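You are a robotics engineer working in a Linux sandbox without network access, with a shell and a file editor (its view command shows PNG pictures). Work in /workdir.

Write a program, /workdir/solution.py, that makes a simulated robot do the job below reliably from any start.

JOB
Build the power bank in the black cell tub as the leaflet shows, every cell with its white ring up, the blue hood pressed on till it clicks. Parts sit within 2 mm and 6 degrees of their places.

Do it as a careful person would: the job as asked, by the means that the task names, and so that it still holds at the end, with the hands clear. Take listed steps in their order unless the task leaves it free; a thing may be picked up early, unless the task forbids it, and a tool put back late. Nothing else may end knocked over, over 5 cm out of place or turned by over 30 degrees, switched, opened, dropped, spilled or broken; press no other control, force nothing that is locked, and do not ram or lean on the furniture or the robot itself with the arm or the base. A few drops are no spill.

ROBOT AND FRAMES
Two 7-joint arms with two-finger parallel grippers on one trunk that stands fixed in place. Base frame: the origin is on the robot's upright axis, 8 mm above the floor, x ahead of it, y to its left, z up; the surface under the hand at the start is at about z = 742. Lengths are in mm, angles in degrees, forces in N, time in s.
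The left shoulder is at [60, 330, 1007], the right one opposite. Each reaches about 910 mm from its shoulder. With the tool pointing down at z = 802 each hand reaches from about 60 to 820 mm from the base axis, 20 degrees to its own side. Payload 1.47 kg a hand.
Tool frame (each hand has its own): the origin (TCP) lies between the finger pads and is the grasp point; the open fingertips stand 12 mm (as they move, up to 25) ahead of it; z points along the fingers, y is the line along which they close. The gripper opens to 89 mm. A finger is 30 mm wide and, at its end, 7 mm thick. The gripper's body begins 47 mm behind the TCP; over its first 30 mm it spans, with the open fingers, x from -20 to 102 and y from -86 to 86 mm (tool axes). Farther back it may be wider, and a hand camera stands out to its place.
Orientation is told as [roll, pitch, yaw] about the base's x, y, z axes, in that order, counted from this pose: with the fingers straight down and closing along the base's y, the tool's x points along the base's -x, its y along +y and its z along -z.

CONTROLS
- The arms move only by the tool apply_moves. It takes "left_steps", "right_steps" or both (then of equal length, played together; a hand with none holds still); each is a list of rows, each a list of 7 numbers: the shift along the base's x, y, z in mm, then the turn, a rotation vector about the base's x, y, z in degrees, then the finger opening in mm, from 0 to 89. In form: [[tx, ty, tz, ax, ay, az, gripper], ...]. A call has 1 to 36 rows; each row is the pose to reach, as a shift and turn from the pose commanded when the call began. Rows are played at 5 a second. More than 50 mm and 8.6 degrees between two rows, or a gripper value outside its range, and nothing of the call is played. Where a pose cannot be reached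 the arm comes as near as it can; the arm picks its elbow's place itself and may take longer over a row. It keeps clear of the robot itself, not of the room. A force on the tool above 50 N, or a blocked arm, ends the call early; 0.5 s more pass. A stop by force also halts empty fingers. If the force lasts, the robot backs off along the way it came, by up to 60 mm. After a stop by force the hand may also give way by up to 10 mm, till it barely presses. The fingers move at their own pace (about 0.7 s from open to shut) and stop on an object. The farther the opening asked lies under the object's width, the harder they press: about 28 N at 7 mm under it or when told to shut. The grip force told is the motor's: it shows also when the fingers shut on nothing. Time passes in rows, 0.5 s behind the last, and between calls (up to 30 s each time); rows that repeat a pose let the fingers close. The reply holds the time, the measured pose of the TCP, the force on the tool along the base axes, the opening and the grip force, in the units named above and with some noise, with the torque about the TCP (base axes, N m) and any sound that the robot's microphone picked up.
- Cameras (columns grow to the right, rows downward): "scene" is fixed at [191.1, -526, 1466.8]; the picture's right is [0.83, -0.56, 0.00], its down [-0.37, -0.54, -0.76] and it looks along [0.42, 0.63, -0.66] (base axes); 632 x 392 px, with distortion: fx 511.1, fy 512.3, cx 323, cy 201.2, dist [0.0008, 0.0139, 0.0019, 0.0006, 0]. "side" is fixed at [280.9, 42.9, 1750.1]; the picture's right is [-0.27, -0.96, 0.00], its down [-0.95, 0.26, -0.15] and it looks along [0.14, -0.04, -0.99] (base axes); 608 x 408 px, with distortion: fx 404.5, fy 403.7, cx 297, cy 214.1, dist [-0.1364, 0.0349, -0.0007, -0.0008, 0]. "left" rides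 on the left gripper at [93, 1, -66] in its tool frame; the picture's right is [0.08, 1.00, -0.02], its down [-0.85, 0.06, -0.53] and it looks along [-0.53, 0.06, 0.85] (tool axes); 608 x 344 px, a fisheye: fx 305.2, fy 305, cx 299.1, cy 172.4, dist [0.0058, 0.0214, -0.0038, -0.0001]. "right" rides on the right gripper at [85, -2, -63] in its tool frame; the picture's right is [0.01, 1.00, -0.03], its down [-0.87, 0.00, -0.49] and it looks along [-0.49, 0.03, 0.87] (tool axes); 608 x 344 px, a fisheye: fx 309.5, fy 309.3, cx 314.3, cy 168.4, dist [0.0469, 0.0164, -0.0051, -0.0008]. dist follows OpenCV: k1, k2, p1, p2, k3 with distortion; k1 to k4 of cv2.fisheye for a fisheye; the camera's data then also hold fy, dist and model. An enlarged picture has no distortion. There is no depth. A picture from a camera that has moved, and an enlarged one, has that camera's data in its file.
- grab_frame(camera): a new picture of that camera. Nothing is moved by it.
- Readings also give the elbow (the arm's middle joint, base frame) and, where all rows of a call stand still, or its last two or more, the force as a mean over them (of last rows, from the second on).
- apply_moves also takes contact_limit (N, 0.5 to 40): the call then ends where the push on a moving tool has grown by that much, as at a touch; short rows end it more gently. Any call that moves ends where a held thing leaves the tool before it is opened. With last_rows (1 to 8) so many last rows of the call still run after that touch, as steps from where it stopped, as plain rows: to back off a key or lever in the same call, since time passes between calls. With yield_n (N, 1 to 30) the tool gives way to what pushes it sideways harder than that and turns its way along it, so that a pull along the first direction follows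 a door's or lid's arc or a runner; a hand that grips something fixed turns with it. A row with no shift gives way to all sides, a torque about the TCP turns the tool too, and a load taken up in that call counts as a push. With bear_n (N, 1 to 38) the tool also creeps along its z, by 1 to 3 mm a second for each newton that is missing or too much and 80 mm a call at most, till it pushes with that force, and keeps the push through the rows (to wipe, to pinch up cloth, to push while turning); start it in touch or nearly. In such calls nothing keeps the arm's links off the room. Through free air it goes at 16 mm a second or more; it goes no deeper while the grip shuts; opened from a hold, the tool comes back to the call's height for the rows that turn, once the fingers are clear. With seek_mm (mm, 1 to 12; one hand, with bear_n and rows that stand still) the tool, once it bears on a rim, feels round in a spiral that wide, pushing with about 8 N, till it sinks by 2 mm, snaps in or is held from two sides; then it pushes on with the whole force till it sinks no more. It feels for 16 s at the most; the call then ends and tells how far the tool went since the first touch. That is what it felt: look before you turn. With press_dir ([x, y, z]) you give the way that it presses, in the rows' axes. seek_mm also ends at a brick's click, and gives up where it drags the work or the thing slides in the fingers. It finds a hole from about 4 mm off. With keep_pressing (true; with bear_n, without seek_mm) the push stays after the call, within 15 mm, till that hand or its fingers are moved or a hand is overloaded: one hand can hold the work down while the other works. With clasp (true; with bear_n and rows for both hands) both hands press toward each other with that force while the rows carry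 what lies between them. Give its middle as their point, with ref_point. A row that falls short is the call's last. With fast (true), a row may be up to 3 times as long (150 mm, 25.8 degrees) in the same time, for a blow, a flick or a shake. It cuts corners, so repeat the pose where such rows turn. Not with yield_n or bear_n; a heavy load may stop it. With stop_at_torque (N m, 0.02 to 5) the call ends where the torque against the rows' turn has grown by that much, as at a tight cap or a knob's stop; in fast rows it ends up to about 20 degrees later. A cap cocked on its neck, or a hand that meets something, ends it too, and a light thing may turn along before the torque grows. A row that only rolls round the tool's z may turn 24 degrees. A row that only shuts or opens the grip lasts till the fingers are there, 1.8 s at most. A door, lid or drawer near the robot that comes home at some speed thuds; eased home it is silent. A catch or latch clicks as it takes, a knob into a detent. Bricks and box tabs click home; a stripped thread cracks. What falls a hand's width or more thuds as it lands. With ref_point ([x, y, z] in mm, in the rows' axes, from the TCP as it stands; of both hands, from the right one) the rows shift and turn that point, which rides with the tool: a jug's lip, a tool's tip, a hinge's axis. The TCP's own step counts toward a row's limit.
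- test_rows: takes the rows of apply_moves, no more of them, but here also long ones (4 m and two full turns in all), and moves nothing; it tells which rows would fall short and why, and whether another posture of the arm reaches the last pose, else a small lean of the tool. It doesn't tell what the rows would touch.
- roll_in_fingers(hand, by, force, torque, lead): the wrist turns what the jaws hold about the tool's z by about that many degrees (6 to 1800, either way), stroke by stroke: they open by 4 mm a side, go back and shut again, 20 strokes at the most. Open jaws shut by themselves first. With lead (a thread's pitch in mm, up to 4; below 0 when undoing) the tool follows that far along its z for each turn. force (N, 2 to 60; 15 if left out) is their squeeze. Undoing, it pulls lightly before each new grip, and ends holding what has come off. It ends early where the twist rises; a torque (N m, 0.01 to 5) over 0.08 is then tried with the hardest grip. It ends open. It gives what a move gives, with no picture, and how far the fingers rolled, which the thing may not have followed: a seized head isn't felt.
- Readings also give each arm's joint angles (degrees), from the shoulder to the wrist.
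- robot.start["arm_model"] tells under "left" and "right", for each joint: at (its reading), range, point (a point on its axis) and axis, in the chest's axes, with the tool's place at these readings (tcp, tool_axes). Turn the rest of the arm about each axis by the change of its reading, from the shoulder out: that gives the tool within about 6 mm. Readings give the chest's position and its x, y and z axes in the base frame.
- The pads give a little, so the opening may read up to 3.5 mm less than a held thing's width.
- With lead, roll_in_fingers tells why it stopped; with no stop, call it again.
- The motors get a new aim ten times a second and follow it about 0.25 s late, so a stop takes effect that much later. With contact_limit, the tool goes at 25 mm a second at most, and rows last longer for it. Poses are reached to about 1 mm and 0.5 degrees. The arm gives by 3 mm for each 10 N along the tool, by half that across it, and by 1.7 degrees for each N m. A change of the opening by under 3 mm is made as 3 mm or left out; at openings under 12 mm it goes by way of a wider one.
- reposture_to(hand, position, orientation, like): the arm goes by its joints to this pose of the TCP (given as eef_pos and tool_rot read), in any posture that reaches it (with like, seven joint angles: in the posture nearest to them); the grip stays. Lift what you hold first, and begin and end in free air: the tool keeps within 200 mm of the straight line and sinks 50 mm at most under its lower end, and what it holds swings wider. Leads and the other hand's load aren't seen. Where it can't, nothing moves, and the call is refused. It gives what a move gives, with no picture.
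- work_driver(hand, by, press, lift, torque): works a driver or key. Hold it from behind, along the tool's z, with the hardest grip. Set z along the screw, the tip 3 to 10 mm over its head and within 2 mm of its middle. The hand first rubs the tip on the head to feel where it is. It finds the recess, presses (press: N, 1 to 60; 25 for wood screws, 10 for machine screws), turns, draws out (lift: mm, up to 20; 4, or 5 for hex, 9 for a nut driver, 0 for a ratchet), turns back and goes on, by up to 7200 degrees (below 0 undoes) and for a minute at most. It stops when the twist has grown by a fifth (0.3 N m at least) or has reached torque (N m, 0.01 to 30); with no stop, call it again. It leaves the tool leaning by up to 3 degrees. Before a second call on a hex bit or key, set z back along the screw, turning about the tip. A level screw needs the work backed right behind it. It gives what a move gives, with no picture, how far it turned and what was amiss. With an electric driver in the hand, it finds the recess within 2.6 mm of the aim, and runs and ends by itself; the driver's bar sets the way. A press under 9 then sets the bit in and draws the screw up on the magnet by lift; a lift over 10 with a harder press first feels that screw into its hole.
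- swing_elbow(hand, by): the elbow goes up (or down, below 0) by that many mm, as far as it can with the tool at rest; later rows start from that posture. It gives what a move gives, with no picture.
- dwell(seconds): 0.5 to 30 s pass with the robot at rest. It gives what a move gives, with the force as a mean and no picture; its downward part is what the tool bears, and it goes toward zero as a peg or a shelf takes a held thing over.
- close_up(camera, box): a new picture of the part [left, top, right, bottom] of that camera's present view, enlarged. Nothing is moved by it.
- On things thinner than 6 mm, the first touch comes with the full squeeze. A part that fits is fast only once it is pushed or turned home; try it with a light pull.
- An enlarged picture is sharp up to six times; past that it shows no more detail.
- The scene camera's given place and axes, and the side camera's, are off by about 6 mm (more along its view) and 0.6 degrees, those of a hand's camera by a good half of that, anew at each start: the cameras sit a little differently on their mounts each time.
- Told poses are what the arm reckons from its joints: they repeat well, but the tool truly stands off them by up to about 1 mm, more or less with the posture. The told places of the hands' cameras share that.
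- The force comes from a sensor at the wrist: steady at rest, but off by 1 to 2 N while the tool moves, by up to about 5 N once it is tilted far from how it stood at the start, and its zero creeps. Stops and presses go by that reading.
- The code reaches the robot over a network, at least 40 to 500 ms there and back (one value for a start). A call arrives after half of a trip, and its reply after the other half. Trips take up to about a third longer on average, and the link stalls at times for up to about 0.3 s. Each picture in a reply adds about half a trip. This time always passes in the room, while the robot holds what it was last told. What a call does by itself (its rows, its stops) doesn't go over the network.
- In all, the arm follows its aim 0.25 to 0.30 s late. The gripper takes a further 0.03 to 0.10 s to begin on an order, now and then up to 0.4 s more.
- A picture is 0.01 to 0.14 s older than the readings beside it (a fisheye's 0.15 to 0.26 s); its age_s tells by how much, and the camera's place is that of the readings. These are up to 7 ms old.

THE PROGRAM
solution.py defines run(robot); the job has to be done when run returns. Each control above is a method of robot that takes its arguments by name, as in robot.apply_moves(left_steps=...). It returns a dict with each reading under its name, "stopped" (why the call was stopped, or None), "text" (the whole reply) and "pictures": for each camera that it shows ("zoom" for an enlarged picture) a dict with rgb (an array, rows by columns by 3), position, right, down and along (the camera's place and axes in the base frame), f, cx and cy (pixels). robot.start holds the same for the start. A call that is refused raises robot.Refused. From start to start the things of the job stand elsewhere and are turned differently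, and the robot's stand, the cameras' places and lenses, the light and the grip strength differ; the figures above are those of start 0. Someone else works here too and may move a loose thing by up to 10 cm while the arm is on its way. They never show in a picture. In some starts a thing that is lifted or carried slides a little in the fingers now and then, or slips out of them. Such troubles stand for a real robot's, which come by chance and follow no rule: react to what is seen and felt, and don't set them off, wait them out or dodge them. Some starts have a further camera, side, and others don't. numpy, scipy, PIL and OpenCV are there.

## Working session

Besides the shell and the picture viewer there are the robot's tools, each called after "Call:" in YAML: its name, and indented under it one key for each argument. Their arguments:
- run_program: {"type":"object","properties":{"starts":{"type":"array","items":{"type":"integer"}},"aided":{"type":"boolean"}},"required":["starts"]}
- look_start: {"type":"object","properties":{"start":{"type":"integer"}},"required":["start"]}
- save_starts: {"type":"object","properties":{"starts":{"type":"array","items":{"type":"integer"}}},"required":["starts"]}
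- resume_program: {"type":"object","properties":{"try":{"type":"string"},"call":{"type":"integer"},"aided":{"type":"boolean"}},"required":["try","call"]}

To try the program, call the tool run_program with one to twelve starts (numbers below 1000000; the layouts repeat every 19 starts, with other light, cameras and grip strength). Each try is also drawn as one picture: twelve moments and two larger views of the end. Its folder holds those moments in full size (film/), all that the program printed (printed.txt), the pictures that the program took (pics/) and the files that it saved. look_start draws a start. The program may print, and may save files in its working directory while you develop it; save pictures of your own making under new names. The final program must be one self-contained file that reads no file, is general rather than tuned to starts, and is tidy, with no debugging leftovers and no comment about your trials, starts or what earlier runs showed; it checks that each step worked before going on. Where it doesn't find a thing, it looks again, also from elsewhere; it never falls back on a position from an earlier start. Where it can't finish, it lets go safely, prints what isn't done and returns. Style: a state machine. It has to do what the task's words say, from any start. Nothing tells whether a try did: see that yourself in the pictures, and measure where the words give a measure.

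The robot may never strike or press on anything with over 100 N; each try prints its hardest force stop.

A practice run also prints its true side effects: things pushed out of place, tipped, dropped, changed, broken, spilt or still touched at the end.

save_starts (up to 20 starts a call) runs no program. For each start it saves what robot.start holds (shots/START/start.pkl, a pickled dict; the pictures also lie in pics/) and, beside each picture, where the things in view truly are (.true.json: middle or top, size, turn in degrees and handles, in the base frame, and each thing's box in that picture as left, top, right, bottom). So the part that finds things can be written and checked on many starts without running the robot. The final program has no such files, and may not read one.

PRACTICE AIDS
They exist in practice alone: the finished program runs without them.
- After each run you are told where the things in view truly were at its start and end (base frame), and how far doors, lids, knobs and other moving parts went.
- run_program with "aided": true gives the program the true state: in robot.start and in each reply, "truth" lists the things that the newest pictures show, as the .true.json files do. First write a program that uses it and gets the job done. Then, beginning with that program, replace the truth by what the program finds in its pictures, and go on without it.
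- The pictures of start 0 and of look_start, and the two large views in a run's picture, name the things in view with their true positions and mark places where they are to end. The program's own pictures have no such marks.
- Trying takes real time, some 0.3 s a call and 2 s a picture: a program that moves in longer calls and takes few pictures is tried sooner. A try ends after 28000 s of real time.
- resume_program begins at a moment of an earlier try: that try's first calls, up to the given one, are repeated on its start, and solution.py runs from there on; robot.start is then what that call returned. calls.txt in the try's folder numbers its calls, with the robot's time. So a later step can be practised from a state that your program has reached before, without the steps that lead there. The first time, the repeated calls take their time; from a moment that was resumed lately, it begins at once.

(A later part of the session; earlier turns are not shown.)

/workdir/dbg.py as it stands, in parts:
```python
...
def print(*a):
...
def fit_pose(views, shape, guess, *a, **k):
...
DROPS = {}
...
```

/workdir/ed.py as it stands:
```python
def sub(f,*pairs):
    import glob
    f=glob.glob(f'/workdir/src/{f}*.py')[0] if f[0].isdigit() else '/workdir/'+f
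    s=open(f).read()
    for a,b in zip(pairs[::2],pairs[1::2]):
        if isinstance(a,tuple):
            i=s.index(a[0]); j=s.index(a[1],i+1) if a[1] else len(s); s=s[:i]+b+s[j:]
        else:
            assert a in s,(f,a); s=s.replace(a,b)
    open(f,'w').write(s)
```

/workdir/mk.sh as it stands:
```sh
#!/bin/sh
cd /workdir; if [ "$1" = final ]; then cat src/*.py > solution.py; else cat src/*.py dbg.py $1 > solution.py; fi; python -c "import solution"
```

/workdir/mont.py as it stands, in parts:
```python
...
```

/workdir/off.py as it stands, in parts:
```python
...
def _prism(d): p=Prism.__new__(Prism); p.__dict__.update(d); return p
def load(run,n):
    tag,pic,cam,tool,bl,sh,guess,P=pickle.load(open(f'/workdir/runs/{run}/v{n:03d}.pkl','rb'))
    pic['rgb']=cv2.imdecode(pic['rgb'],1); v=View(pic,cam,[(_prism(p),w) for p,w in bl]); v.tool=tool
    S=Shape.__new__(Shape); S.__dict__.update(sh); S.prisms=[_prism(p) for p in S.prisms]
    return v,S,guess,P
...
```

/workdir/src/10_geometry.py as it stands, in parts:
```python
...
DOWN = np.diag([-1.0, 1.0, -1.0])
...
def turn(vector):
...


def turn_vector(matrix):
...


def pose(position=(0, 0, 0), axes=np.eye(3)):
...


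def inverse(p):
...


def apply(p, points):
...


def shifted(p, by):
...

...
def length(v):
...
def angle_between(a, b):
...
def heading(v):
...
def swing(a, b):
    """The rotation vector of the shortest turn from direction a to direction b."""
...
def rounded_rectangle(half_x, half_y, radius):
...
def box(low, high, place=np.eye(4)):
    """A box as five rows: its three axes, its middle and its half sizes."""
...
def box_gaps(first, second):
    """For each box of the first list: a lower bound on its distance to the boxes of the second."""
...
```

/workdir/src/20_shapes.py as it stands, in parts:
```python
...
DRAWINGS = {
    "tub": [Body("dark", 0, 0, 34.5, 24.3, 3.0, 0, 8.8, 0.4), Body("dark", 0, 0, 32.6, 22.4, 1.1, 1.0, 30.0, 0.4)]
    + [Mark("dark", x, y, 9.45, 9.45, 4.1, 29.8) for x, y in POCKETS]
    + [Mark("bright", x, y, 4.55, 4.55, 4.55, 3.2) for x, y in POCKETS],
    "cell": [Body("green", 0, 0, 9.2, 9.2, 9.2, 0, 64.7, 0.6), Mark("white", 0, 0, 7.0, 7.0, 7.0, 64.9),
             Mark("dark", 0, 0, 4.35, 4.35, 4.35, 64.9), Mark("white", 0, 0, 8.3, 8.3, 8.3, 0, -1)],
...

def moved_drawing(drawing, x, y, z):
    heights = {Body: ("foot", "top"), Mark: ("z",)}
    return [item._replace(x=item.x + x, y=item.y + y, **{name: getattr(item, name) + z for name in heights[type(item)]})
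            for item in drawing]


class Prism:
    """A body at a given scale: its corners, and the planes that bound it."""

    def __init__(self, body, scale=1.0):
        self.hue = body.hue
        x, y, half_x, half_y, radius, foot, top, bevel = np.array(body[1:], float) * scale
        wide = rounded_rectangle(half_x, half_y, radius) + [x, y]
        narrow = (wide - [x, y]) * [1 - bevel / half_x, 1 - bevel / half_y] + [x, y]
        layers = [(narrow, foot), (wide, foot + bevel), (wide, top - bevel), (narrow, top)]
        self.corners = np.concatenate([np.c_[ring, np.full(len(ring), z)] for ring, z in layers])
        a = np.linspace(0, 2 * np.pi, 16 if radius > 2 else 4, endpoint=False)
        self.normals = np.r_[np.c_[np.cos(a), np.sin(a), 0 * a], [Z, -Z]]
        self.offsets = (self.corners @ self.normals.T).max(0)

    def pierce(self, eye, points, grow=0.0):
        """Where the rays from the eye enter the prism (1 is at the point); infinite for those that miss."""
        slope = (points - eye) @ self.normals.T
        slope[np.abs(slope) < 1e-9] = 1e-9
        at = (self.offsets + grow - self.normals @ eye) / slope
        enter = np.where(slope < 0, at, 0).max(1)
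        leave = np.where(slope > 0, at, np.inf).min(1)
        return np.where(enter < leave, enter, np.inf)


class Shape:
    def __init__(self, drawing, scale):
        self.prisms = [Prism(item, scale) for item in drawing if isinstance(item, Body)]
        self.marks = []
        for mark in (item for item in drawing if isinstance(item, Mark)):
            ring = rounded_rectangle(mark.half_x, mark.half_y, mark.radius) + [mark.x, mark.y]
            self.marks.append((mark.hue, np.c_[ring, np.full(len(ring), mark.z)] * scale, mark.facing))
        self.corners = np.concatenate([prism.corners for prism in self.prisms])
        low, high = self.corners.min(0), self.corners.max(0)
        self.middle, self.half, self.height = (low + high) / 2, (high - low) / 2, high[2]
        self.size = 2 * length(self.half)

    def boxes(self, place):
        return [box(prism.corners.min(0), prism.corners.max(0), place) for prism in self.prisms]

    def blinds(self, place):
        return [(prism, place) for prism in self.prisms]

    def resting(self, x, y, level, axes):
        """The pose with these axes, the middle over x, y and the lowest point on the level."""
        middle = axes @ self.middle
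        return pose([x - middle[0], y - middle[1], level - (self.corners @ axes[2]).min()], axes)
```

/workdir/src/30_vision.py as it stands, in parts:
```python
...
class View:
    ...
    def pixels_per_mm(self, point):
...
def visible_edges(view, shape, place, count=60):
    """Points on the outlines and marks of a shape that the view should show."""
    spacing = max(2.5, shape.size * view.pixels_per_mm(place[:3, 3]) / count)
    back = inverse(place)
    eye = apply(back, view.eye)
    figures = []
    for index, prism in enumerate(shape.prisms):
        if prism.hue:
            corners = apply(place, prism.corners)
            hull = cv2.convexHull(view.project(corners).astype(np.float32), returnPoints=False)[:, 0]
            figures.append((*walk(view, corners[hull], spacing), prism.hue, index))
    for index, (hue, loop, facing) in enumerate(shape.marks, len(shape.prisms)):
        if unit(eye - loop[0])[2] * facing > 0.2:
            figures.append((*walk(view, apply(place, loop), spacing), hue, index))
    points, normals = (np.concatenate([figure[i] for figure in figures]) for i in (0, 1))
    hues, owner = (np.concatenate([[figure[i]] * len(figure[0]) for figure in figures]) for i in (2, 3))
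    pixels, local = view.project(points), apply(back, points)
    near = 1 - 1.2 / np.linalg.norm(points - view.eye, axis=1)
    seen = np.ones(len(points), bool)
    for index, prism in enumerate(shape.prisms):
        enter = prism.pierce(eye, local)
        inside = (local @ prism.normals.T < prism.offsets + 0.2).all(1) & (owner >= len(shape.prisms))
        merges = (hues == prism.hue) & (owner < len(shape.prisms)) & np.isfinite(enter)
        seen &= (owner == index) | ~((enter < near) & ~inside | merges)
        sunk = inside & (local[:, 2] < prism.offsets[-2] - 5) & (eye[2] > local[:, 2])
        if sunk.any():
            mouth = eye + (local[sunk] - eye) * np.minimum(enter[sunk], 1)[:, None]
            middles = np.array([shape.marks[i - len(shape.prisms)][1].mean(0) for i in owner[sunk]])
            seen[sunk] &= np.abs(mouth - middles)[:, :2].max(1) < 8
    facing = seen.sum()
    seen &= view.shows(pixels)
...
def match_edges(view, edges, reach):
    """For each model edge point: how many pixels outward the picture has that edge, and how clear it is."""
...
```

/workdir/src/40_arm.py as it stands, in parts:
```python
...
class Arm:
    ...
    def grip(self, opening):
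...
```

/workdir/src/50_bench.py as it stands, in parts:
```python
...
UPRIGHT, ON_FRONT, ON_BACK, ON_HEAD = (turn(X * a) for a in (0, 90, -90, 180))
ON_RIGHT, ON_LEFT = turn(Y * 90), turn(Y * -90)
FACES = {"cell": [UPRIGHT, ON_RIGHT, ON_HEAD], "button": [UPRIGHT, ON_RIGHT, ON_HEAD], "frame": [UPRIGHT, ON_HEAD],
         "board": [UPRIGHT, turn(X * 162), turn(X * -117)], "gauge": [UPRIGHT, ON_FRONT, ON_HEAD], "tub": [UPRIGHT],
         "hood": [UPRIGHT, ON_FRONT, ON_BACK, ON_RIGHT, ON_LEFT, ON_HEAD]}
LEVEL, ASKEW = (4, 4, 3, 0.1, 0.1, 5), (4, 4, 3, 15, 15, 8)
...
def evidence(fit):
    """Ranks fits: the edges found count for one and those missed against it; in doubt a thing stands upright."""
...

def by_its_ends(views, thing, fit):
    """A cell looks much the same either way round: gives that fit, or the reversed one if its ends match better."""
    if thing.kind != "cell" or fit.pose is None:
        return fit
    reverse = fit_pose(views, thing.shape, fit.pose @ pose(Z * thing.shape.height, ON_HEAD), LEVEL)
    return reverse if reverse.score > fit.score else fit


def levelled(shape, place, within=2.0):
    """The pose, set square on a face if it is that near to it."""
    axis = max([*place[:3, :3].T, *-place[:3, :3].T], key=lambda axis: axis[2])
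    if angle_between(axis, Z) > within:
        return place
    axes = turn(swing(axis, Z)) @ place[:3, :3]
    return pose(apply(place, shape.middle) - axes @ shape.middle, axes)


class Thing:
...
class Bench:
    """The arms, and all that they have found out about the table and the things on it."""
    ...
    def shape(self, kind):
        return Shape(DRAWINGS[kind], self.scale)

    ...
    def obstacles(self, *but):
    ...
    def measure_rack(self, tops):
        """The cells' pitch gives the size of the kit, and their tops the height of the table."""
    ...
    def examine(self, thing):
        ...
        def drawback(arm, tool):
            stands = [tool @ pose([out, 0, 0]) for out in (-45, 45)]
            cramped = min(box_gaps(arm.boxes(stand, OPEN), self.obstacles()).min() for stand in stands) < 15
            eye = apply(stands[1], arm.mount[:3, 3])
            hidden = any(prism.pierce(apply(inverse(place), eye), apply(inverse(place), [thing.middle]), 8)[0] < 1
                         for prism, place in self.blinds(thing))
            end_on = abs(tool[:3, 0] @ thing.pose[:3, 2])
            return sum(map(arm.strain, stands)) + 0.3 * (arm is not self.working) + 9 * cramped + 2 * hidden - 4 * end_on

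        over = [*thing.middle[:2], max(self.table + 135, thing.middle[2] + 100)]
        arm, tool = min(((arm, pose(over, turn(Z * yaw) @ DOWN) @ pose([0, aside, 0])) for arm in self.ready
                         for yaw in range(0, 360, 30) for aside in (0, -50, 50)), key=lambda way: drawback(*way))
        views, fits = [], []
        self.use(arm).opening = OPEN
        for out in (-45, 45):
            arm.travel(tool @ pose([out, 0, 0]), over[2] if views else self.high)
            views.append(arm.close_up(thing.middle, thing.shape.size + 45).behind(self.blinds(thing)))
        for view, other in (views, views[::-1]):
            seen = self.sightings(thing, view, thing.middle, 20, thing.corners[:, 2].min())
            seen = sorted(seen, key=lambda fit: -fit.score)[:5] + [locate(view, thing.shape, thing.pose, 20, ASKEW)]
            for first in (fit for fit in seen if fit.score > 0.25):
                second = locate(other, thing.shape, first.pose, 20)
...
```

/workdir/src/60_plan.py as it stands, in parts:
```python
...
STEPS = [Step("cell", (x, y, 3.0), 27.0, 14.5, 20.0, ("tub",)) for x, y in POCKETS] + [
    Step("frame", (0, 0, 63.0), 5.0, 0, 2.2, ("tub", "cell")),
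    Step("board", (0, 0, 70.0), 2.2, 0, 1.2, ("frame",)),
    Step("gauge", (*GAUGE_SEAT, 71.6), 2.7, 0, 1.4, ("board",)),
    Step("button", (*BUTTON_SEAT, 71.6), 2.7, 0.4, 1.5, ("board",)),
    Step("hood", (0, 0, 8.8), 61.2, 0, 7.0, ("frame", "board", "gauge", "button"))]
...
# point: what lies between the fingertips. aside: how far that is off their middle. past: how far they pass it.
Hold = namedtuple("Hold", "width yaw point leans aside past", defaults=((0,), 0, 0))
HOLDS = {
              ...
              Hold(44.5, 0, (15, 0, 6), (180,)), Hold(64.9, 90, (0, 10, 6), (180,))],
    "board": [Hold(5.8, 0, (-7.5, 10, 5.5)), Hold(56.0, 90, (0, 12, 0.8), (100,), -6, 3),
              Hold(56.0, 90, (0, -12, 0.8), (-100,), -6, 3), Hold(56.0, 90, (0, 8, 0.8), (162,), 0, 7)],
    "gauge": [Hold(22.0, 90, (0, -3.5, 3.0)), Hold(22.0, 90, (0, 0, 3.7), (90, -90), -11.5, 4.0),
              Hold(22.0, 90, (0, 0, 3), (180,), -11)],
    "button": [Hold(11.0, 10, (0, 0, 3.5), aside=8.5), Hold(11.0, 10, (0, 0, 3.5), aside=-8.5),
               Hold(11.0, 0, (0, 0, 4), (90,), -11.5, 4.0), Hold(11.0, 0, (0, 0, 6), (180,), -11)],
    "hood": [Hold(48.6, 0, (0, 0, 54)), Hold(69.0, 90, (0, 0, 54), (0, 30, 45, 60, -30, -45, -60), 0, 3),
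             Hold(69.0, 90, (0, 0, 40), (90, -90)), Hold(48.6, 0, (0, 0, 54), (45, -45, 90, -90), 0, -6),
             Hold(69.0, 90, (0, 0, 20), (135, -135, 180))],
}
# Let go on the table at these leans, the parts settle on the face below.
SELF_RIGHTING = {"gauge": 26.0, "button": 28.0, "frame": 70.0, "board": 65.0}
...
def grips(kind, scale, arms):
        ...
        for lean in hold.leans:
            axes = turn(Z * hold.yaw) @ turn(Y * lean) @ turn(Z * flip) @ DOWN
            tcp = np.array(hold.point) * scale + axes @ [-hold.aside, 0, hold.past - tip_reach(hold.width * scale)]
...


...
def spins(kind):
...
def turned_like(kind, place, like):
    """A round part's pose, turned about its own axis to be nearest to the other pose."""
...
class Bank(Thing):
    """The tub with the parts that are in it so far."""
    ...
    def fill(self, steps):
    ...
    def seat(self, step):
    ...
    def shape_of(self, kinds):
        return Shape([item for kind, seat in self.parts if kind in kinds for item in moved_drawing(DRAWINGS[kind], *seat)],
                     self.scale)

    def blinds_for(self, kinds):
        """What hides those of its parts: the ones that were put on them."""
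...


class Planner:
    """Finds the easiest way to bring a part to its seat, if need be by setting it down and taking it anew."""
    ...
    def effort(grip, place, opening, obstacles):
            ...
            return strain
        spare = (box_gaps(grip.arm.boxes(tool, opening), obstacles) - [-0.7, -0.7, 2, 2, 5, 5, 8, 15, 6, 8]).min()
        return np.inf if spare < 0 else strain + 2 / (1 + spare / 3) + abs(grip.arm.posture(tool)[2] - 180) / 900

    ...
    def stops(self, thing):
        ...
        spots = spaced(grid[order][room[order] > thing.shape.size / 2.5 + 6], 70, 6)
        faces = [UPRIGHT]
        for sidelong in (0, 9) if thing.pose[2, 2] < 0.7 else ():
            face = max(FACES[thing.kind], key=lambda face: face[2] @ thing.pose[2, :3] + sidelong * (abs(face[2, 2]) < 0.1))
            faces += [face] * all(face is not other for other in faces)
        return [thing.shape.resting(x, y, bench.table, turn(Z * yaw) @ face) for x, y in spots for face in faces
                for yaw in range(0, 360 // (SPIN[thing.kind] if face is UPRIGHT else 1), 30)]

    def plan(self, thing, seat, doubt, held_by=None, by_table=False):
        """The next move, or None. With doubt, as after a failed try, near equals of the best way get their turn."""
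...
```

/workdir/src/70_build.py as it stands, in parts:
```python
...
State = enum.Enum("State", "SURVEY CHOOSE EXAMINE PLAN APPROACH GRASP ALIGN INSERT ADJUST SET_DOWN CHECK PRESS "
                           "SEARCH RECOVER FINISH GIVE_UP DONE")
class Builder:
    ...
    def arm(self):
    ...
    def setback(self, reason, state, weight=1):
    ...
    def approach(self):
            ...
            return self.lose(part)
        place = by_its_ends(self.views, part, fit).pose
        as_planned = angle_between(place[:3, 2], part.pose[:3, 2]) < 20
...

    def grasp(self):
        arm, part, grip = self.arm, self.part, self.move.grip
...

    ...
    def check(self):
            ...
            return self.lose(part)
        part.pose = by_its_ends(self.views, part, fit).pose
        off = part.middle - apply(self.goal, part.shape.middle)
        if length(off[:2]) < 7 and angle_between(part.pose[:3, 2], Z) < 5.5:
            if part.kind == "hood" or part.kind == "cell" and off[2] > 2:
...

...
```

View /tmp/m.png

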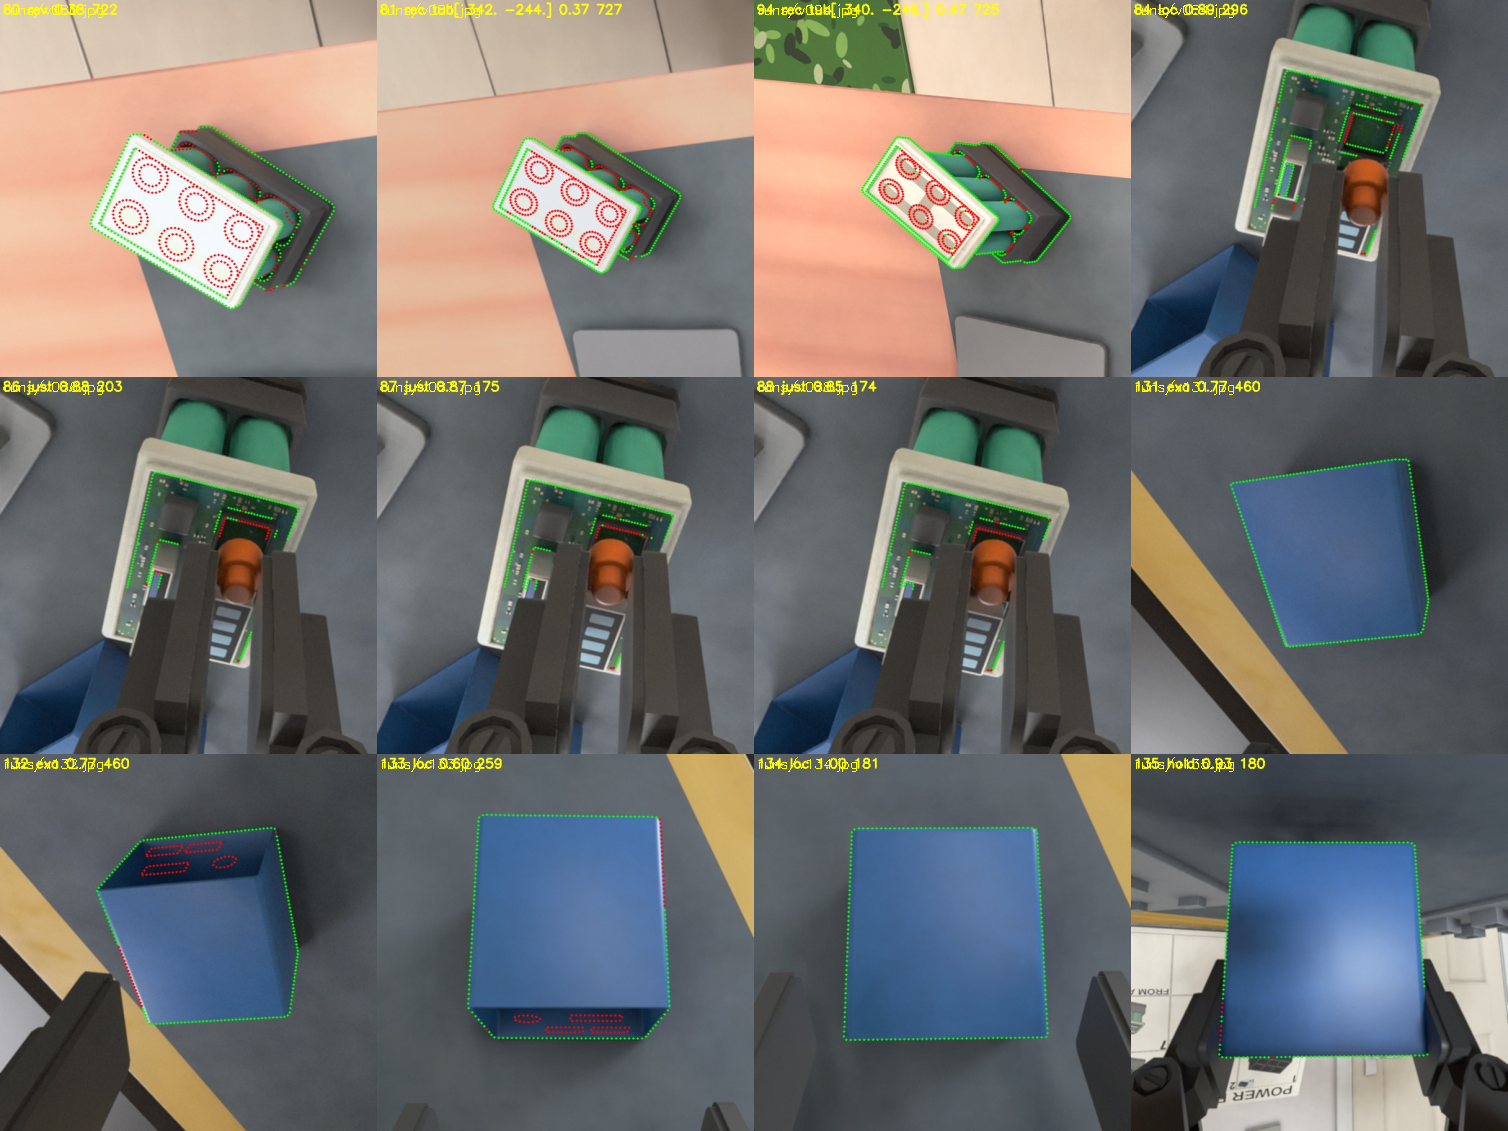

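```bash
cd /workdir && grep -A8 "v131" runs/025_start14/log.txt | grep hyp; cat > a.py <<'E'
from off import *
import re
def end_marks(views,sh,P):
    out={}
    for v in views:
        e=visible_edges(v,sh,P)
        if len(e.points)<8: continue
        g,c=match_edges(v,e,2.5); f=(c>.2)&(np.abs(g)<1.8)
        for h in set(e.hues): o=out.setdefault(str(h),[0,0]); o[0]+=int(f[e.hues==h].sum()); o[1]+=int((e.hues==h).sum())
    return ' '.join('%s %d/%d'%(h[0],*o) for h,o in sorted(out.items()) if h!='blue')
ims=[]
for d in sorted(glob.glob('runs/019*')+glob.glob('runs/022*')+glob.glob('runs/025*')):
    L=open(d+'/log.txt').read().splitlines(); run=d[5:]; s=float([l for l in L if 'scale' in l][0].split()[1]); sh=Shape(DRAWINGS['hood'],s)
    for i,l in enumerate(L):
        if l.startswith('EXAMINE hood'):
            ns=[int(x.split()[0][1:]) for x in L[i:i+5] if ' exa ' in x]; vs=[load(run,n)[0] for n in ns]; P=load(run,ns[0])[3]
            o=[]
            for ax in (0*X,Z,X,Y):
                Q=P@pose(sh.middle)@pose(axes=turn(180*ax))@pose(-sh.middle); f=fit_pose(vs,sh,Q,LEVEL); o.append('%.2f %3.0f %-10s'%(f.score,evidence(f),end_marks(vs,sh,f.pose)))
            print(run,ns[0],'%+.0f'%P[2,2],*o,sep=' | ')
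E
python a.py
```

```text
    hyp 0.81 412 [325. -39. 782.] [-0.31 -0.95  0.  ]
    hyp 0.80 412 [325. -39. 782.] [-0.31 -0.95  0.  ]
    hyp 0.80 412 [325. -39. 782.] [-0.31 -0.95 -0.  ]
    hyp 0.80 412 [325. -39. 782.] [-0.31 -0.95  0.  ]
019_start2 | 99 | -0 | 0.69 135 h 45/91    | 0.60  95 h 0/89     | 0.56  64 d 15/93    | 0.57  69 d 16/93   
019_start2 | 104 | +1 | 0.86 303 h 219/231  | 0.52  82 h 13/241   | 0.48  41 d 10/221   | 0.48  41 d 10/221  
019_start4 | 137 | -0 | 0.84 214 h 17/91    | 0.83 205 h 13/90    | 0.82 172 d 0/93     | 0.82 171 d 0/93    
019_start4 | 142 | +0 | 0.92 206 d 58/95    | 0.92 206 d 59/95    | 0.77 177 h 0/92     | 0.77 176 h 0/94    
019_start4 | 147 | +1 | 0.98 392 h 241/244  | 0.59 123 h 7/234    | 0.58  88 d 6/216    | 0.59  91 d 6/216   
019_start5 | 86 | -0 | 0.94 262 h 76/95    | 0.80 195 h 6/93     | 0.85 187 d 39/97    | 0.85 188 d 38/97   
019_start5 | 91 | +1 | 0.90 343 h 221/256  | 0.57 113 h 15/255   | 0.52  56 d 0/206    | 0.52  56 d 0/206   
022_start10 | 107 | -0 | 0.96 258 h 89/91    | 0.79 178 h 10/90    | 0.73 133 d 0/94     | 0.74 135 d 0/94    
022_start10 | 112 | +1 | 0.74 227 h 212/245  | 0.45  37 h 27/248   | 0.44  21 d 21/209   | 0.45  26 d 25/208  
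022_start11 | 86 | -0 | 0.88 195 d 48/95    | 0.87 194 d 49/95    | 0.80 186 h 1/90     | 0.80 186 h 0/91    
022_start11 | 91 | +1 | 0.90 328 h 228/237  | 0.59 122 h 9/225    | 0.51  55 d 0/218    | 0.52  57 d 0/218   
022_start8 | 98 | -0 | 0.91 208 d 61/94    | 0.91 208 d 61/94    | 0.80 184 h 0/87     | 0.80 183 h 0/89    
022_start8 | 103 | -0 | 0.89 198 d 54/95    | 0.89 200 d 54/95    | 0.78 176 h 0/89     | 0.78 175 h 0/91    
022_start8 | 108 | +1 | 0.72 214 h 193/244  | 0.45  36 h 20/239   | 0.47  35 d 0/221    | 0.47  35 d 0/221   
025_start12 | 95 | +0 | 0.88 230 h 50/92    | 0.80 192 h 6/91     | 0.89 202 d 34/95    | 0.90 204 d 33/95   
025_start12 | 100 | -0 | 0.90 233 h 67/92    | 0.79 182 h 4/91     | 0.74 137 d 1/95     | 0.75 138 d 2/95    
025_start12 | 105 | +1 | 0.94 378 h 251/261  | 0.56 111 h 3/250    | 0.54  67 d 0/215    | 0.54  67 d 0/216   
025_start13 | 88 | -0 | 0.89 225 h 77/91    | 0.79 180 h 7/88     | 0.74 136 d 0/93     | 0.74 136 d 0/93    
025_start13 | 93 | +1 | 0.82 287 h 240/248  | 0.51  76 h 20/244   | 0.51  55 d 0/222    | 0.51  55 d 0/222   
025_start14 | 131 | +0 | 0.77 169 h 0/86     | 0.76 168 h 0/89     | 0.80 165 d 37/94    | 0.81 169 d 39/94   
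025_start14 | 136 | -1 | 0.67 134 d 93/221   | 0.67 134 d 97/221   | 0.46  39 h 15/239   | 0.48  54 h 21/248  
025_start14 | 138 | -1 | 0.80 191 d 190/219  | 0.80 192 d 190/219  | 0.50  64 h 1/234    | 0.49  62 h 3/244   
025_start14 | 143 | -1 | 0.84 211 d 157/217  | 0.83 206 d 155/217  | 0.57 111 h 2/229    | 0.56 107 h 3/241   
025_start14 | 145 | -1 | 0.66 125 d 132/219  | 0.66 126 d 129/219  | 0.52  80 h 4/232    | 0.51  73 h 3/246   
025_start14 | 147 | -1 | 0.85 214 d 159/217  | 0.85 215 d 158/217  | 0.58 119 h 3/230    | 0.58 118 h 4/241   
025_start7 | 88 | +0 | 0.95 223 d 83/94    | 0.95 222 d 82/94    | 0.80 181 h 0/88     | 0.79 180 h 0/91    
025_start7 | 93 | +1 | 0.94 368 h 231/249  | 0.61 142 h 19/243   | 0.53  64 d 0/221    | 0.53  64 d 0/221   
025_start8 | 91 | -0 | 0.71 126 d 61/94    | 0.71 125 d 61/94    | 0.59  87 h 0/89     | 0.59  87 h 0/87    
025_start8 | 96 | +0 | 0.90 209 d 70/98    | 0.90 211 d 68/98    | 0.70 144 h 0/92     | 0.71 145 h 0/91    
025_start8 | 101 | +1 | 0.73 228 h 181/255  | 0.47  50 h 2/245    | 0.54  65 d 15/219   | 0.54  68 d 3/219   
```

```bash
cd /workdir && cat > a.py <<'E'
from ed import sub
sub('20',('def moved_drawing','class Prism'),'',
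('class Shape:','        self.corners = np.concatenate([prism'),'''class Shape:
    """One part or several put together, each given as its kind and its place."""

    def __init__(self, parts, scale):
        self.prisms, self.marks, self.owners = [], [], []
        for kind, (x, y, z) in parts:
            bodies = [item for item in DRAWINGS[kind] if isinstance(item, Body)]
            own = range(len(self.prisms), len(self.prisms) + len(bodies))
            self.prisms += [Prism(b._replace(x=b.x + x, y=b.y + y, foot=b.foot + z, top=b.top + z), scale) for b in bodies]
            for mark in (item for item in DRAWINGS[kind] if isinstance(item, Mark)):
                ring = rounded_rectangle(mark.half_x, mark.half_y, mark.radius) + [mark.x + x, mark.y + y]
                self.marks.append((mark.hue, np.c_[ring, np.full(len(ring), mark.z + z)] * scale, mark.facing, own))
''','self.prisms, self.marks, self.owners = [], [], []','self.prisms, self.marks = [], []')
sub('30','view.pixels_per_mm(place[:3, 3]) / count','view.pixels_per_mm(apply(place, shape.middle)) / count',
'(hue, loop, facing) in','(hue, loop, facing, _) in',
'''        inside = (local @ prism.normals.T < prism.offsets + 0.2).all(1) & (owner >= len(shape.prisms))
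''','''        its_marks = [i for i, mark in enumerate(shape.marks, len(shape.prisms)) if index in mark[3]]
        inside = (local @ prism.normals.T < prism.offsets + 0.2).all(1) & np.isin(owner, its_marks)
''')
sub('50','Shape(DRAWINGS[kind], self.scale)','Shape([(kind, (0, 0, 0))], self.scale)',
('def by_its_ends','def levelled'),'''def by_its_ends(views, thing, fit):
    """Cells and the hood have one outline either way round: gives that fit, or a reversed one whose marks match better."""
    if thing.kind not in ("cell", "hood") or fit.pose is None:
        return fit
    middle = thing.shape.middle
    others = [fit_pose(views, thing.shape, fit.pose @ pose(middle, turn(180 * axis)) @ pose(-middle), LEVEL)
              for axis in ([X] if thing.kind == "cell" else [X, Y, Z])]
    return max([fit, *others], key=lambda other: other.score - 0.03 * (other is not fit))


''',
'for out in (-45, 45)]','for out in outs]','for out in (-45, 45):','for out in outs:',
'''        over = [*thing.middle''','''        outs = (-45, 45) if abs(thing.pose[2, 2]) > 0.7 else (-35, 70)
        over = [*thing.middle''')
sub('60',('        return Shape([item','    def blinds_for'),'''        return Shape([part for part in self.parts if part[0] in kinds], self.scale)

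''',
'''        spare = (box_gaps(grip.arm.boxes(tool, opening), obstacles) - [-0.7, -0.7, 2, 2, 5, 5, 8, 15, 6, 8]).min()
''','''        hand = grip.arm.boxes(tool, grip.width)[:2] + grip.arm.boxes(tool, opening)
        spare = (box_gaps(hand, obstacles) - [-0.7, -0.7, -0.7, -0.7, 2, 2, 5, 5, 8, 15, 6, 8]).min()
''',
('        faces = [UPRIGHT]\n','        return [thing.shape.resting'),'''        nearest = max(FACES[thing.kind], key=lambda face: face[2] @ thing.pose[2, :3])
        faces = [UPRIGHT] + [nearest] * (nearest is not UPRIGHT)
        faces += [face for face in FACES[thing.kind][1:2] if nearest is ON_HEAD and face is not ON_HEAD]
''')
sub('70',('        place = by_its_ends','    def grasp'),'''        planned = part.pose
        part.pose = levelled(part.shape, turned_like(part.kind, by_its_ends(self.views, part, fit).pose, planned))
        if length(turn_vector(part.pose @ inverse(planned))) > 20:
            return self.setback(f"the {part.kind} lies another way round", State.PLAN)
        return State.GRASP

''',
'''        part.pose = by_its_ends(self.views, part, fit).pose
''','''        part.pose = turned_like(part.kind, by_its_ends(self.views, part, fit).pose, self.goal)
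''','angle_between(part.pose[:3, 2], Z) < 5.5','length(turn_vector(part.pose @ inverse(self.goal))) < 6')
sub('off.py',"S.prisms=[_prism(p) for p in S.prisms]","S.prisms=[_prism(p) for p in S.prisms]; S.marks=[(*m,range(99))[:4] for m in S.marks]")
E
python a.py; cat > t_plan.py <<'E'
from off import *
class R:
    start=pickle.load(open('shots/0/start.pkl','rb'))
def truth(n):
    o={}
    for f in sorted(glob.glob(f'shots/{n}/pics/*.true.json')):
        j=json.load(open(f)); j=j if isinstance(j,list) else j['things']
        for t in j: o[t['name'],tuple(t['centre'])]=t
    return list(o.values())
if __name__=='__main__': print(truth(0)[0]); print([ (t['name'],t.get('tilt')) for t in truth(0)])
E
python t_plan.py
```

```text
{'name': 'black cell tub', 'centre': [608.0, 87.0, 757.0], 'size': [70.0, 49.0, 31.0], 'yaw': 49.0, 'tilt': 0, 'foot_top_z': [742.0, 773.0], 'box': [231, 141, 263, 171]}
[('black cell tub', 0), ('green round cell', 0), ('green round cell', 0), ('green round cell', 0), ('green round cell', 0), ('green round cell', 0), ('green round cell', 0), ('white contact frame', 0), ('power board', 0), ('charge gauge', 0), ('orange push button', 0), ('blue hood', 90), ('grey board rest', 0), ('grey cell rack', 0)]
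```

```bash
cd /workdir && sed -i '$d' t_plan.py && cat >> t_plan.py <<'E'
def world(n):
    T=truth(n); g=lambda k:[t for t in T if t['name'].endswith(k)]
    b=Bench(R); b.ready=b.arms; b.working=b.arms[0]
    b.measure_rack(np.array([[*t['centre'][:2],t['foot_top_z'][1]] for t in g('round cell')]))
    for k,name in (('frame','contact frame'),('board','power board'),('gauge','charge gauge'),('button','push button'),('hood','blue hood')):
        t=g(name)[0]; sh=b.shape(k); b.things.append(Thing(k,sh,sh.resting(*t['centre'][:2],t['foot_top_z'][0],turn(Z*t['yaw'])@(ON_FRONT if k=='hood' else UPRIGHT))))
    t=g('cell tub')[0]; P=pose([*t['centre'][:2],b.table],turn(Z*t['yaw'])); bank=Bank(min((P@s for s in spins('tub')),key=lambda p:p[0,1]),b.scale,b.table); b.things.append(bank)
    frame,board,gauge,button=b.things[6:10]
    posts=(button.middle+gauge.middle)/2; rest=pose([*posts[:2],b.table],turn(Z*heading(2*posts-frame.middle-board.middle)))
    b.stands['rest']=[box([-150,-58,0],[30,58,3],rest),box([-71,-25,0],[-35,25,11],rest)]
    b.outline=[t.middle[:2] for t in b.things]
    for t in g('leaflet')[:1]:
        a=turn(Z*(t['yaw']+90))@turn(Y*34); c=np.array(t['centre']); f=c-a[:,2]*(c[2]-b.table)/a[2,2]
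        b.leaflet=[box([0,-240,-100],[250,240,350],pose(f,a))]; b.outline+=[(f+s*200*a[:,1])[:2] for s in (-1,1)]
    return b,bank
def chain(b,bank,th,step):
    pl=Planner(b); o=''
    for k in range(6):
        if abs(th.pose[2,2])<.9: th.pose=turned_like(th.kind,th.pose,pose(axes=ON_RIGHT))
        m=pl.plan(th,shifted(bank.seat(step),Z*step.release),0)
        if m is None: return o+'X'
        o+=str(m.grip.rank)
        if m.final: return o
        f=m.end
        if levelled(th.shape,f,1)[2,:3].__abs__().max()<.9999 and th.kind in SELF_RIGHTING and f[2,2]>-.3: f=pose(f[:3,3],turn(swing(f[:3,2],Z))@f[:3,:3]) if th.kind in('frame','board') else levelled(th.shape,f,44)
        th.pose=th.shape.resting(*apply(m.end,th.shape.middle)[:2],b.table,f[:3,:3]); b.working=m.grip.arm
    return o+'L'
if __name__=='__main__':
    rng=np.random.default_rng(1)
    for n in map(int,sys.argv[1:]):
        b,bank=world(n); o=[]; t0=time.time()
        for i,step in enumerate(STEPS):
            th=min([t for t in b.things if t.kind==step.kind],key=lambda t:length(t.middle-bank.middle)); home=th.middle
            r=[chain(b,bank,th,step)]
            if i in (3,6,7,8,9,10):
                for face in FACES[th.kind]:
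                    for _ in range(100):
                        xy=(home+(bank.middle-home)*rng.random()+rng.normal(0,30,3))[:2]
                        th.pose=th.shape.resting(*xy,b.table,turn(Z*rng.random()*360)@face)
                        if box_gaps(th.shape.boxes(th.pose),b.obstacles(th)[1:]).min()>1: break
                    r.append(chain(b,bank,th,step))
            o.append(step.kind[:2]+':'+','.join(r)); b.things.remove(th); bank.fill(STEPS[:i+1])
        print(n,*o,'%.0fs'%(time.time()-t0),flush=True)
E
(timeout 560 python t_plan.py 0 1 2 3 4 5 > /tmp/p1.txt 2>&1 & timeout 560 python t_plan.py 9 10 11 12 13 14 > /tmp/p2.txt 2>&1; wait); cat /tmp/p1.txt /tmp/p2.txt
```

```text
0 ce:0 ce:0 ce:0 ce:0,0,10,410 ce:0 ce:0 fr:0,3,640 bo:0,X,310,X ga:0,0,X,222222L bu:0,1,20,333333L ho:10,0,10,210,30,30,410 145s
1 ce:0 ce:0 ce:0 ce:0,0,10,410 ce:0 ce:0 fr:0,0,540 bo:0,0,X,20 ga:0,0,X,222222L bu:0,0,X,333333L ho:10,0,410,10,30,330,410 153s
2 ce:0 ce:0 ce:0 ce:0,0,410,410 ce:0 ce:0 fr:0,0,40 bo:0,0,310,X ga:0,0,10,2110 bu:1,1,20,333333L ho:10,0,10,210,30,30,410 190s
9 ce:0 ce:0 ce:0 ce:0,0,310,410 ce:0 ce:0 fr:0,1,540 bo:0,X,X,20 ga:0,X,X,X bu:0,X,X,X ho:10,0,10,10,30,30,410 121s
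10 ce:0 ce:0 ce:0 ce:0,0,10,410 ce:0 ce:0 fr:0,1,40 bo:0,X,10,20 ga:0,0,10,X bu:0,0,220,333333L ho:10,0,10,10,30,30,410 173s
11 ce:0 ce:0 ce:0 ce:0,0,10,410 ce:0 ce:0 fr:0,2,40 bo:0,0,310,X ga:0,X,X,X bu:0,X,X,3220 ho:10,0,210,210,30,330,4410 91s
12 ce:0 ce:0 ce:0 ce:0,0,10,410 ce:0 ce:0 fr:0,0,540 bo:0,0,310,20 ga:0,0,10,222222L bu:0,0,20,3220 ho:210,0,210,10,30,30,4410 146s
```

```bash
cd /workdir && cat > a.py <<'E'
from ed import sub
sub('60','''Hold = namedtuple("Hold", "width yaw point leans aside past", defaults=((0,), 0, 0))''',
'''# leans: the fingers' angles to the part's z. roll: a further turn about the fingers.
Hold = namedtuple("Hold", "width yaw point leans aside past roll", defaults=((0,), 0, 0, 0))''',
'turn(Z * flip) @ DOWN','turn(Z * (flip + hold.roll)) @ DOWN',
('    "board": [Hold','    "hood": [Hold'),'''    "board": [Hold(5.8, 0, (-7.5, 10, 5.5)), Hold(56.0, 90, (0, 12, 0.8), (100,), -6, 3),
              Hold(56.0, 90, (0, -12, 0.8), (-100,), -6, 3), Hold(56.0, 90, (0, 8, 0.8), (162,), 0, 7),
              Hold(32.2, 90, (-7.5, 10, 6.5), aside=9), Hold(56.0, 90, (0, 12, 0.8), (140, 162), 10, 6)],
    "gauge": [Hold(22.0, 90, (0, -3.5, 3.0)), Hold(22.0, 90, (0, 0, 3.7), (90, -90), -11.5, 4.0),
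              Hold(22.0, 90, (0, 0, 3.7), (0, 180), 11, 2), Hold(11.0, 0, (0, 0, 3.7), (0, 180), 11, 2),
              Hold(7.5, 90, (0, 0, 3.7), (90, -90), 11, 4, 90)],
    "button": [Hold(11.0, 10, (0, 0, 3.5), aside=8.5), Hold(11.0, 10, (0, 0, 3.5), aside=-8.5),
               Hold(11.0, 0, (0, 0, 4), (90,), -11.5, 4.0), Hold(11.0, 0, (0, 0, 6), (180,), -11),
               Hold(12.6, 0, (0, 0, 6.3), (90,), 10, 4, 90)],
''')
sub('t_plan.py',' and f[2,2]>-.3',' and f[2,2]>(-.6 if th.kind!="board" else -.3)','if i in (3,6,7,8,9,10)','if i in (7,8,9)',
"r.append(chain(b,bank,th,step))","gap=box_gaps(th.shape.boxes(th.pose),b.obstacles(th)[1:]).min(); r.append(chain(b,bank,th,step).replace('X','X%.0f'%gap))",
"            r=[chain","            if i==10: break\n            r=[chain")
E
python a.py; cat > t_drop.py <<'E'

def setup(b, rng):
    for n in rng.choice([1, 4, 6, 7, 8, 9, 10], 4, replace=False):
        DROPS[int(n)] = (rng.uniform(0.1, 0.95), 0 if rng.random() < 0.6 else rng.choice([-45, 30, 45]))
    print('drops', DROPS)
E
./mk.sh t_drop.py; (timeout 500 python t_plan.py 0 1 2 3 4  > /tmp/p1.txt 2>&1 & timeout 500 python t_plan.py 9 10 11 12 13 > /tmp/p2.txt 2>&1; wait); cat /tmp/p1.txt /tmp/p2.txt | sed 's/ce:0 //g'
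```

```text
0 fr:0 bo:0,0,510,20 ga:0,0,10,X18 bu:0,0,X9,320 49s
1 fr:0 bo:0,0,X19,20 ga:0,0,X9,X2 bu:0,1,20,320 51s
2 fr:0 bo:0,0,310,20 ga:0,0,110,X9 bu:0,1,X5,320 57s
3 fr:0 bo:0,0,510,20 ga:0,0,X11,X36 bu:0,0,220,320 59s
4 ce:10 ce:10 fr:0 bo:0,0,310,20 ga:0,0,10,X7 bu:0,0,220,320 62s
9 fr:0 bo:0,4,X2,20 ga:0,X5,410,X4 bu:0,X4,X3,X5 45s
10 fr:0 bo:0,X2,510,20 ga:0,X12,410,X30 bu:0,1,X8,320 67s
11 fr:0 bo:0,0,X5,20 ga:0,30,X15,X15 bu:0,1,X6,320 50s
12 fr:0 bo:0,X6,310,20 ga:0,X27,110,X30 bu:0,0,X5,320 57s
13 fr:0 bo:0,4,10,X3 ga:0,0,X11,X5 bu:0,1,X9,320 54s
```

Call:
run_program:
  starts: [15,16,17,18]
  aided: true

```text
start 15: the program ran to its end; ended at 1818 s after 1292 calls; force stops 0; side effects: none; picture: runs/026_start15/film.png
truly, at the start (base frame, mm): black cell tub middle [402.0, 38.0, 773.0], turned 87.0 degrees; green round cell middle [493.0, 114.0, 796.0], turned 78.0 degrees; green round cell middle [493.0, 67.0, 796.0], turned 146.0 degrees; green round cell middle [540.0, 114.0, 796.0], turned 115.0 degrees; green round cell middle [539.0, 67.0, 796.0], turned 25.0 degrees; green round cell middle [586.0, 113.0, 796.0], turned 121.0 degrees; green round cell middle [586.0, 67.0, 796.0], turned -85.0 degrees; white contact frame middle [504.0, -75.0, 770.0], turned 109.0 degrees; power board middle [567.0, -70.0, 778.0], turned 110.0 degrees; charge gauge middle [606.0, -28.0, 776.0], turned -70.0 degrees; orange push button middle [625.0, -78.0, 779.0], turned -12.0 degrees; blue hood middle [505.0, -228.0, 782.0], turned -109.0 degrees; grey board rest middle [561.0, -72.0, 766.0], turned -70.0 degrees; grey cell rack middle [540.0, 90.0, 769.0], turned -90.0 degrees
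truly, at the end (base frame, mm): black cell tub middle [411.0, 37.0, 773.0], turned 86.0 degrees; green round cell middle [402.0, 37.0, 793.0], turned 52.0 degrees; green round cell middle [645.0, -195.0, 790.0], turned -44.0 degrees; green round cell middle [540.0, 114.0, 796.0], turned 115.0 degrees; green round cell middle [421.0, -76.0, 790.0], turned 81.0 degrees; green round cell middle [586.0, 113.0, 796.0], turned 121.0 degrees; green round cell middle [586.0, 67.0, 796.0], turned -85.0 degrees; white contact frame middle [504.0, -75.0, 770.0], turned 109.0 degrees; power board middle [567.0, -70.0, 778.0], turned 110.0 degrees; charge gauge middle [606.0, -28.0, 776.0], turned -70.0 degrees; orange push button middle [625.0, -78.0, 779.0], turned -12.0 degrees; blue hood middle [505.0, -228.0, 782.0], turned -109.0 degrees
Setback: the cell didn't go in
Setback: the cell didn't go in
Setback: the cell didn't go in
Setback: the cell didn't go in
Setback: the cell didn't go in
Setback: the cell didn't go in
Setback: the cell didn't go in
Setback: the cell didn't go in
Not done: cell, cell, cell, cell, cell, frame, board, gauge, button, hood - the cell didn't go in

start 16: the program ran to its end; ended at 802 s after 578 calls; force stops 0; side effects: none; picture: runs/026_start16/film.png
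truly, at the start (base frame, mm): black cell tub middle [546.0, -180.0, 772.0], turned 66.0 degrees; green round cell middle [352.0, 1.0, 794.0], turned 82.0 degrees; green round cell middle [367.0, -43.0, 794.0], turned -144.0 degrees; green round cell middle [396.0, 15.0, 794.0], turned 157.0 degrees; green round cell middle [411.0, -29.0, 794.0], turned -66.0 degrees; green round cell middle [416.0, 39.0, 794.0], turned 116.0 degrees; green round cell middle [455.0, -14.0, 794.0], turned 61.0 degrees; white contact frame middle [326.0, -285.0, 768.0], turned 86.0 degrees; power board middle [385.0, -289.0, 777.0], turned -94.0 degrees; charge gauge middle [439.0, -268.0, 775.0], turned -94.0 degrees; orange push button middle [435.0, -320.0, 777.0], turned -120.0 degrees; blue hood middle [570.0, -67.0, 781.0], turned -118.0 degrees; grey board rest middle [380.0, -289.0, 764.0], turned -94.0 degrees; grey cell rack middle [404.0, -7.0, 767.0], turned -71.0 degrees; leaflet middle [753.0, -201.0, 886.0], turned -98.0 degrees
truly, at the end (base frame, mm): black cell tub middle [546.0, -180.0, 771.0], turned 66.0 degrees; green round cell middle [563.0, -165.0, 791.0], turned -3.0 degrees; green round cell middle [537.0, -176.0, 791.0], turned 69.0 degrees; green round cell middle [547.0, -201.0, 791.0], turned 84.0 degrees; green round cell middle [545.0, -157.0, 791.0], turned -12.0 degrees; green round cell middle [556.0, -183.0, 791.0], turned 50.0 degrees; green round cell middle [529.0, -193.0, 791.0], turned 10.0 degrees; white contact frame middle [547.0, -179.0, 822.0], turned 66.0 degrees; power board middle [547.0, -179.0, 831.0], turned 66.0 degrees; charge gauge middle [489.0, -185.0, 762.0], turned -146.0 degrees; orange push button middle [435.0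, -320.0, 777.0], turned -119.0 degrees; blue hood middle [570.0, -67.0, 781.0], turned -118.0 degrees; grey board rest middle [380.0, -289.0, 764.0], turned -94.0 degrees
Setback: the cell slipped out of the fingers
Setback: the board doesn't sit in its place
Setback: the gauge slipped out of the fingers
Setback: no hand can bring the gauge to its seat
Setback: no hand can bring the gauge to its seat
Setback: no hand can bring the gauge to its seat
Setback: no hand can bring the gauge to its seat
Not done: gauge, button, hood - no hand can bring the gauge to its seat

start 17: the program ran to its end; ended at 1142 s after 954 calls; force stops 0; side effects: none; picture: runs/026_start17/film.png
truly, at the start (base frame, mm): black cell tub middle [577.0, -113.0, 765.0], turned 23.0 degrees; green round cell middle [489.0, 100.0, 787.0], turned -52.0 degrees; green round cell middle [487.0, 54.0, 787.0], turned 102.0 degrees; green round cell middle [536.0, 98.0, 787.0], turned -140.0 degrees; green round cell middle [534.0, 52.0, 787.0], turned -180.0 degrees; green round cell middle [582.0, 96.0, 787.0], turned -146.0 degrees; green round cell middle [580.0, 50.0, 787.0], turned 68.0 degrees; white contact frame middle [365.0, -149.0, 761.0], turned -79.0 degrees; power board middle [432.0, -137.0, 769.0], turned -80.0 degrees; charge gauge middle [479.0, -103.0, 767.0], turned -80.0 degrees; orange push button middle [488.0, -156.0, 770.0], turned 68.0 degrees; blue hood middle [659.0, 10.0, 774.0], turned -24.0 degrees; grey board rest middle [427.0, -138.0, 757.0], turned -80.0 degrees; grey cell rack middle [535.0, 75.0, 760.0], turned -92.0 degrees; leaflet middle [854.0, -200.0, 886.0], turned -86.0 degrees
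truly, at the end (base frame, mm): black cell tub middle [579.0, -113.0, 765.0], turned 22.0 degrees; green round cell middle [582.0, -122.0, 784.0], turned -177.0 degrees; green round cell middle [594.0, -97.0, 784.0], turned -57.0 degrees; green round cell middle [600.0, -115.0, 784.0], turned -104.0 degrees; green round cell middle [575.0, -104.0, 784.0], turned 112.0 degrees; green round cell middle [565.0, -129.0, 784.0], turned 145.0 degrees; green round cell middle [557.0, -111.0, 784.0], turned 2.0 degrees; white contact frame middle [547.0, -149.0, 768.0], turned -35.0 degrees; power board middle [432.0, -137.0, 769.0], turned -80.0 degrees; charge gauge middle [478.0, -103.0, 767.0], turned -80.0 degrees; orange push button middle [487.0, -155.0, 770.0], turned 68.0 degrees; blue hood middle [673.0, 4.0, 774.0], turned -24.0 degrees
Setback: the frame isn't where it was
Setback: the frame isn't where it was
Setback: the fingers didn't get the frame
Setback: the frame isn't where it was
Setback: the frame isn't where it was
Setback: the frame isn't where it was
Setback: the frame isn't where it was
Setback: no hand can bring the frame to its seat
Not done: frame, board, gauge, button, hood - no hand can bring the frame to its seat

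start 18: the program ran to its end; ended at 1002 s after 685 calls; force stops 0; side effects: none; picture: runs/026_start18/film.png
truly, at the start (base frame, mm): black cell tub middle [651.0, 132.0, 756.0], turned -61.0 degrees; green round cell middle [375.0, 93.0, 778.0], turned -105.0 degrees; green round cell middle [406.0, 60.0, 778.0], turned -55.0 degrees; green round cell middle [408.0, 123.0, 778.0], turned -106.0 degrees; green round cell middle [438.0, 91.0, 778.0], turned -62.0 degrees; green round cell middle [436.0, 130.0, 778.0], turned -134.0 degrees; green round cell middle [470.0, 121.0, 778.0], turned 179.0 degrees; white contact frame middle [401.0, -197.0, 753.0], turned -99.0 degrees; power board middle [455.0, -183.0, 761.0], turned 80.0 degrees; charge gauge middle [511.0, -140.0, 759.0], turned -81.0 degrees; orange push button middle [518.0, -187.0, 762.0], turned -105.0 degrees; blue hood middle [666.0, 13.0, 765.0], turned -115.0 degrees; grey board rest middle [455.0, -172.0, 749.0], turned -81.0 degrees; grey cell rack middle [423.0, 107.0, 751.0], turned -47.0 degrees
truly, at the end (base frame, mm): black cell tub middle [651.0, 130.0, 756.0], turned -60.0 degrees; green round cell middle [650.0, 151.0, 775.0], turned -52.0 degrees; green round cell middle [660.0, 135.0, 775.0], turned 102.0 degrees; green round cell middle [669.0, 118.0, 775.0], turned -108.0 degrees; green round cell middle [634.0, 142.0, 775.0], turned -7.0 degrees; green round cell middle [643.0, 125.0, 775.0], turned -103.0 degrees; green round cell middle [652.0, 109.0, 775.0], turned -161.0 degrees; white contact frame middle [652.0, 130.0, 805.0], turned -60.0 degrees; power board middle [652.0, 130.0, 813.0], turned 120.0 degrees; charge gauge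 middle [617.0, 70.0, 747.0], turned 151.0 degrees; orange push button middle [518.0, -187.0, 762.0], turned -105.0 degrees; blue hood middle [666.0, 13.0, 765.0], turned -115.0 degrees
Setback: the frame slipped out of the fingers
Setback: the board slipped out of the fingers
Setback: the board isn't where it was
Setback: the gauge slipped out of the fingers
Setback: no hand can bring the gauge to its seat
Setback: no hand can bring the gauge to its seat
Setback: no hand can bring the gauge to its seat
Setback: no hand can bring the gauge to its seat
Not done: gauge, button, hood - no hand can bring the gauge to its seat
```

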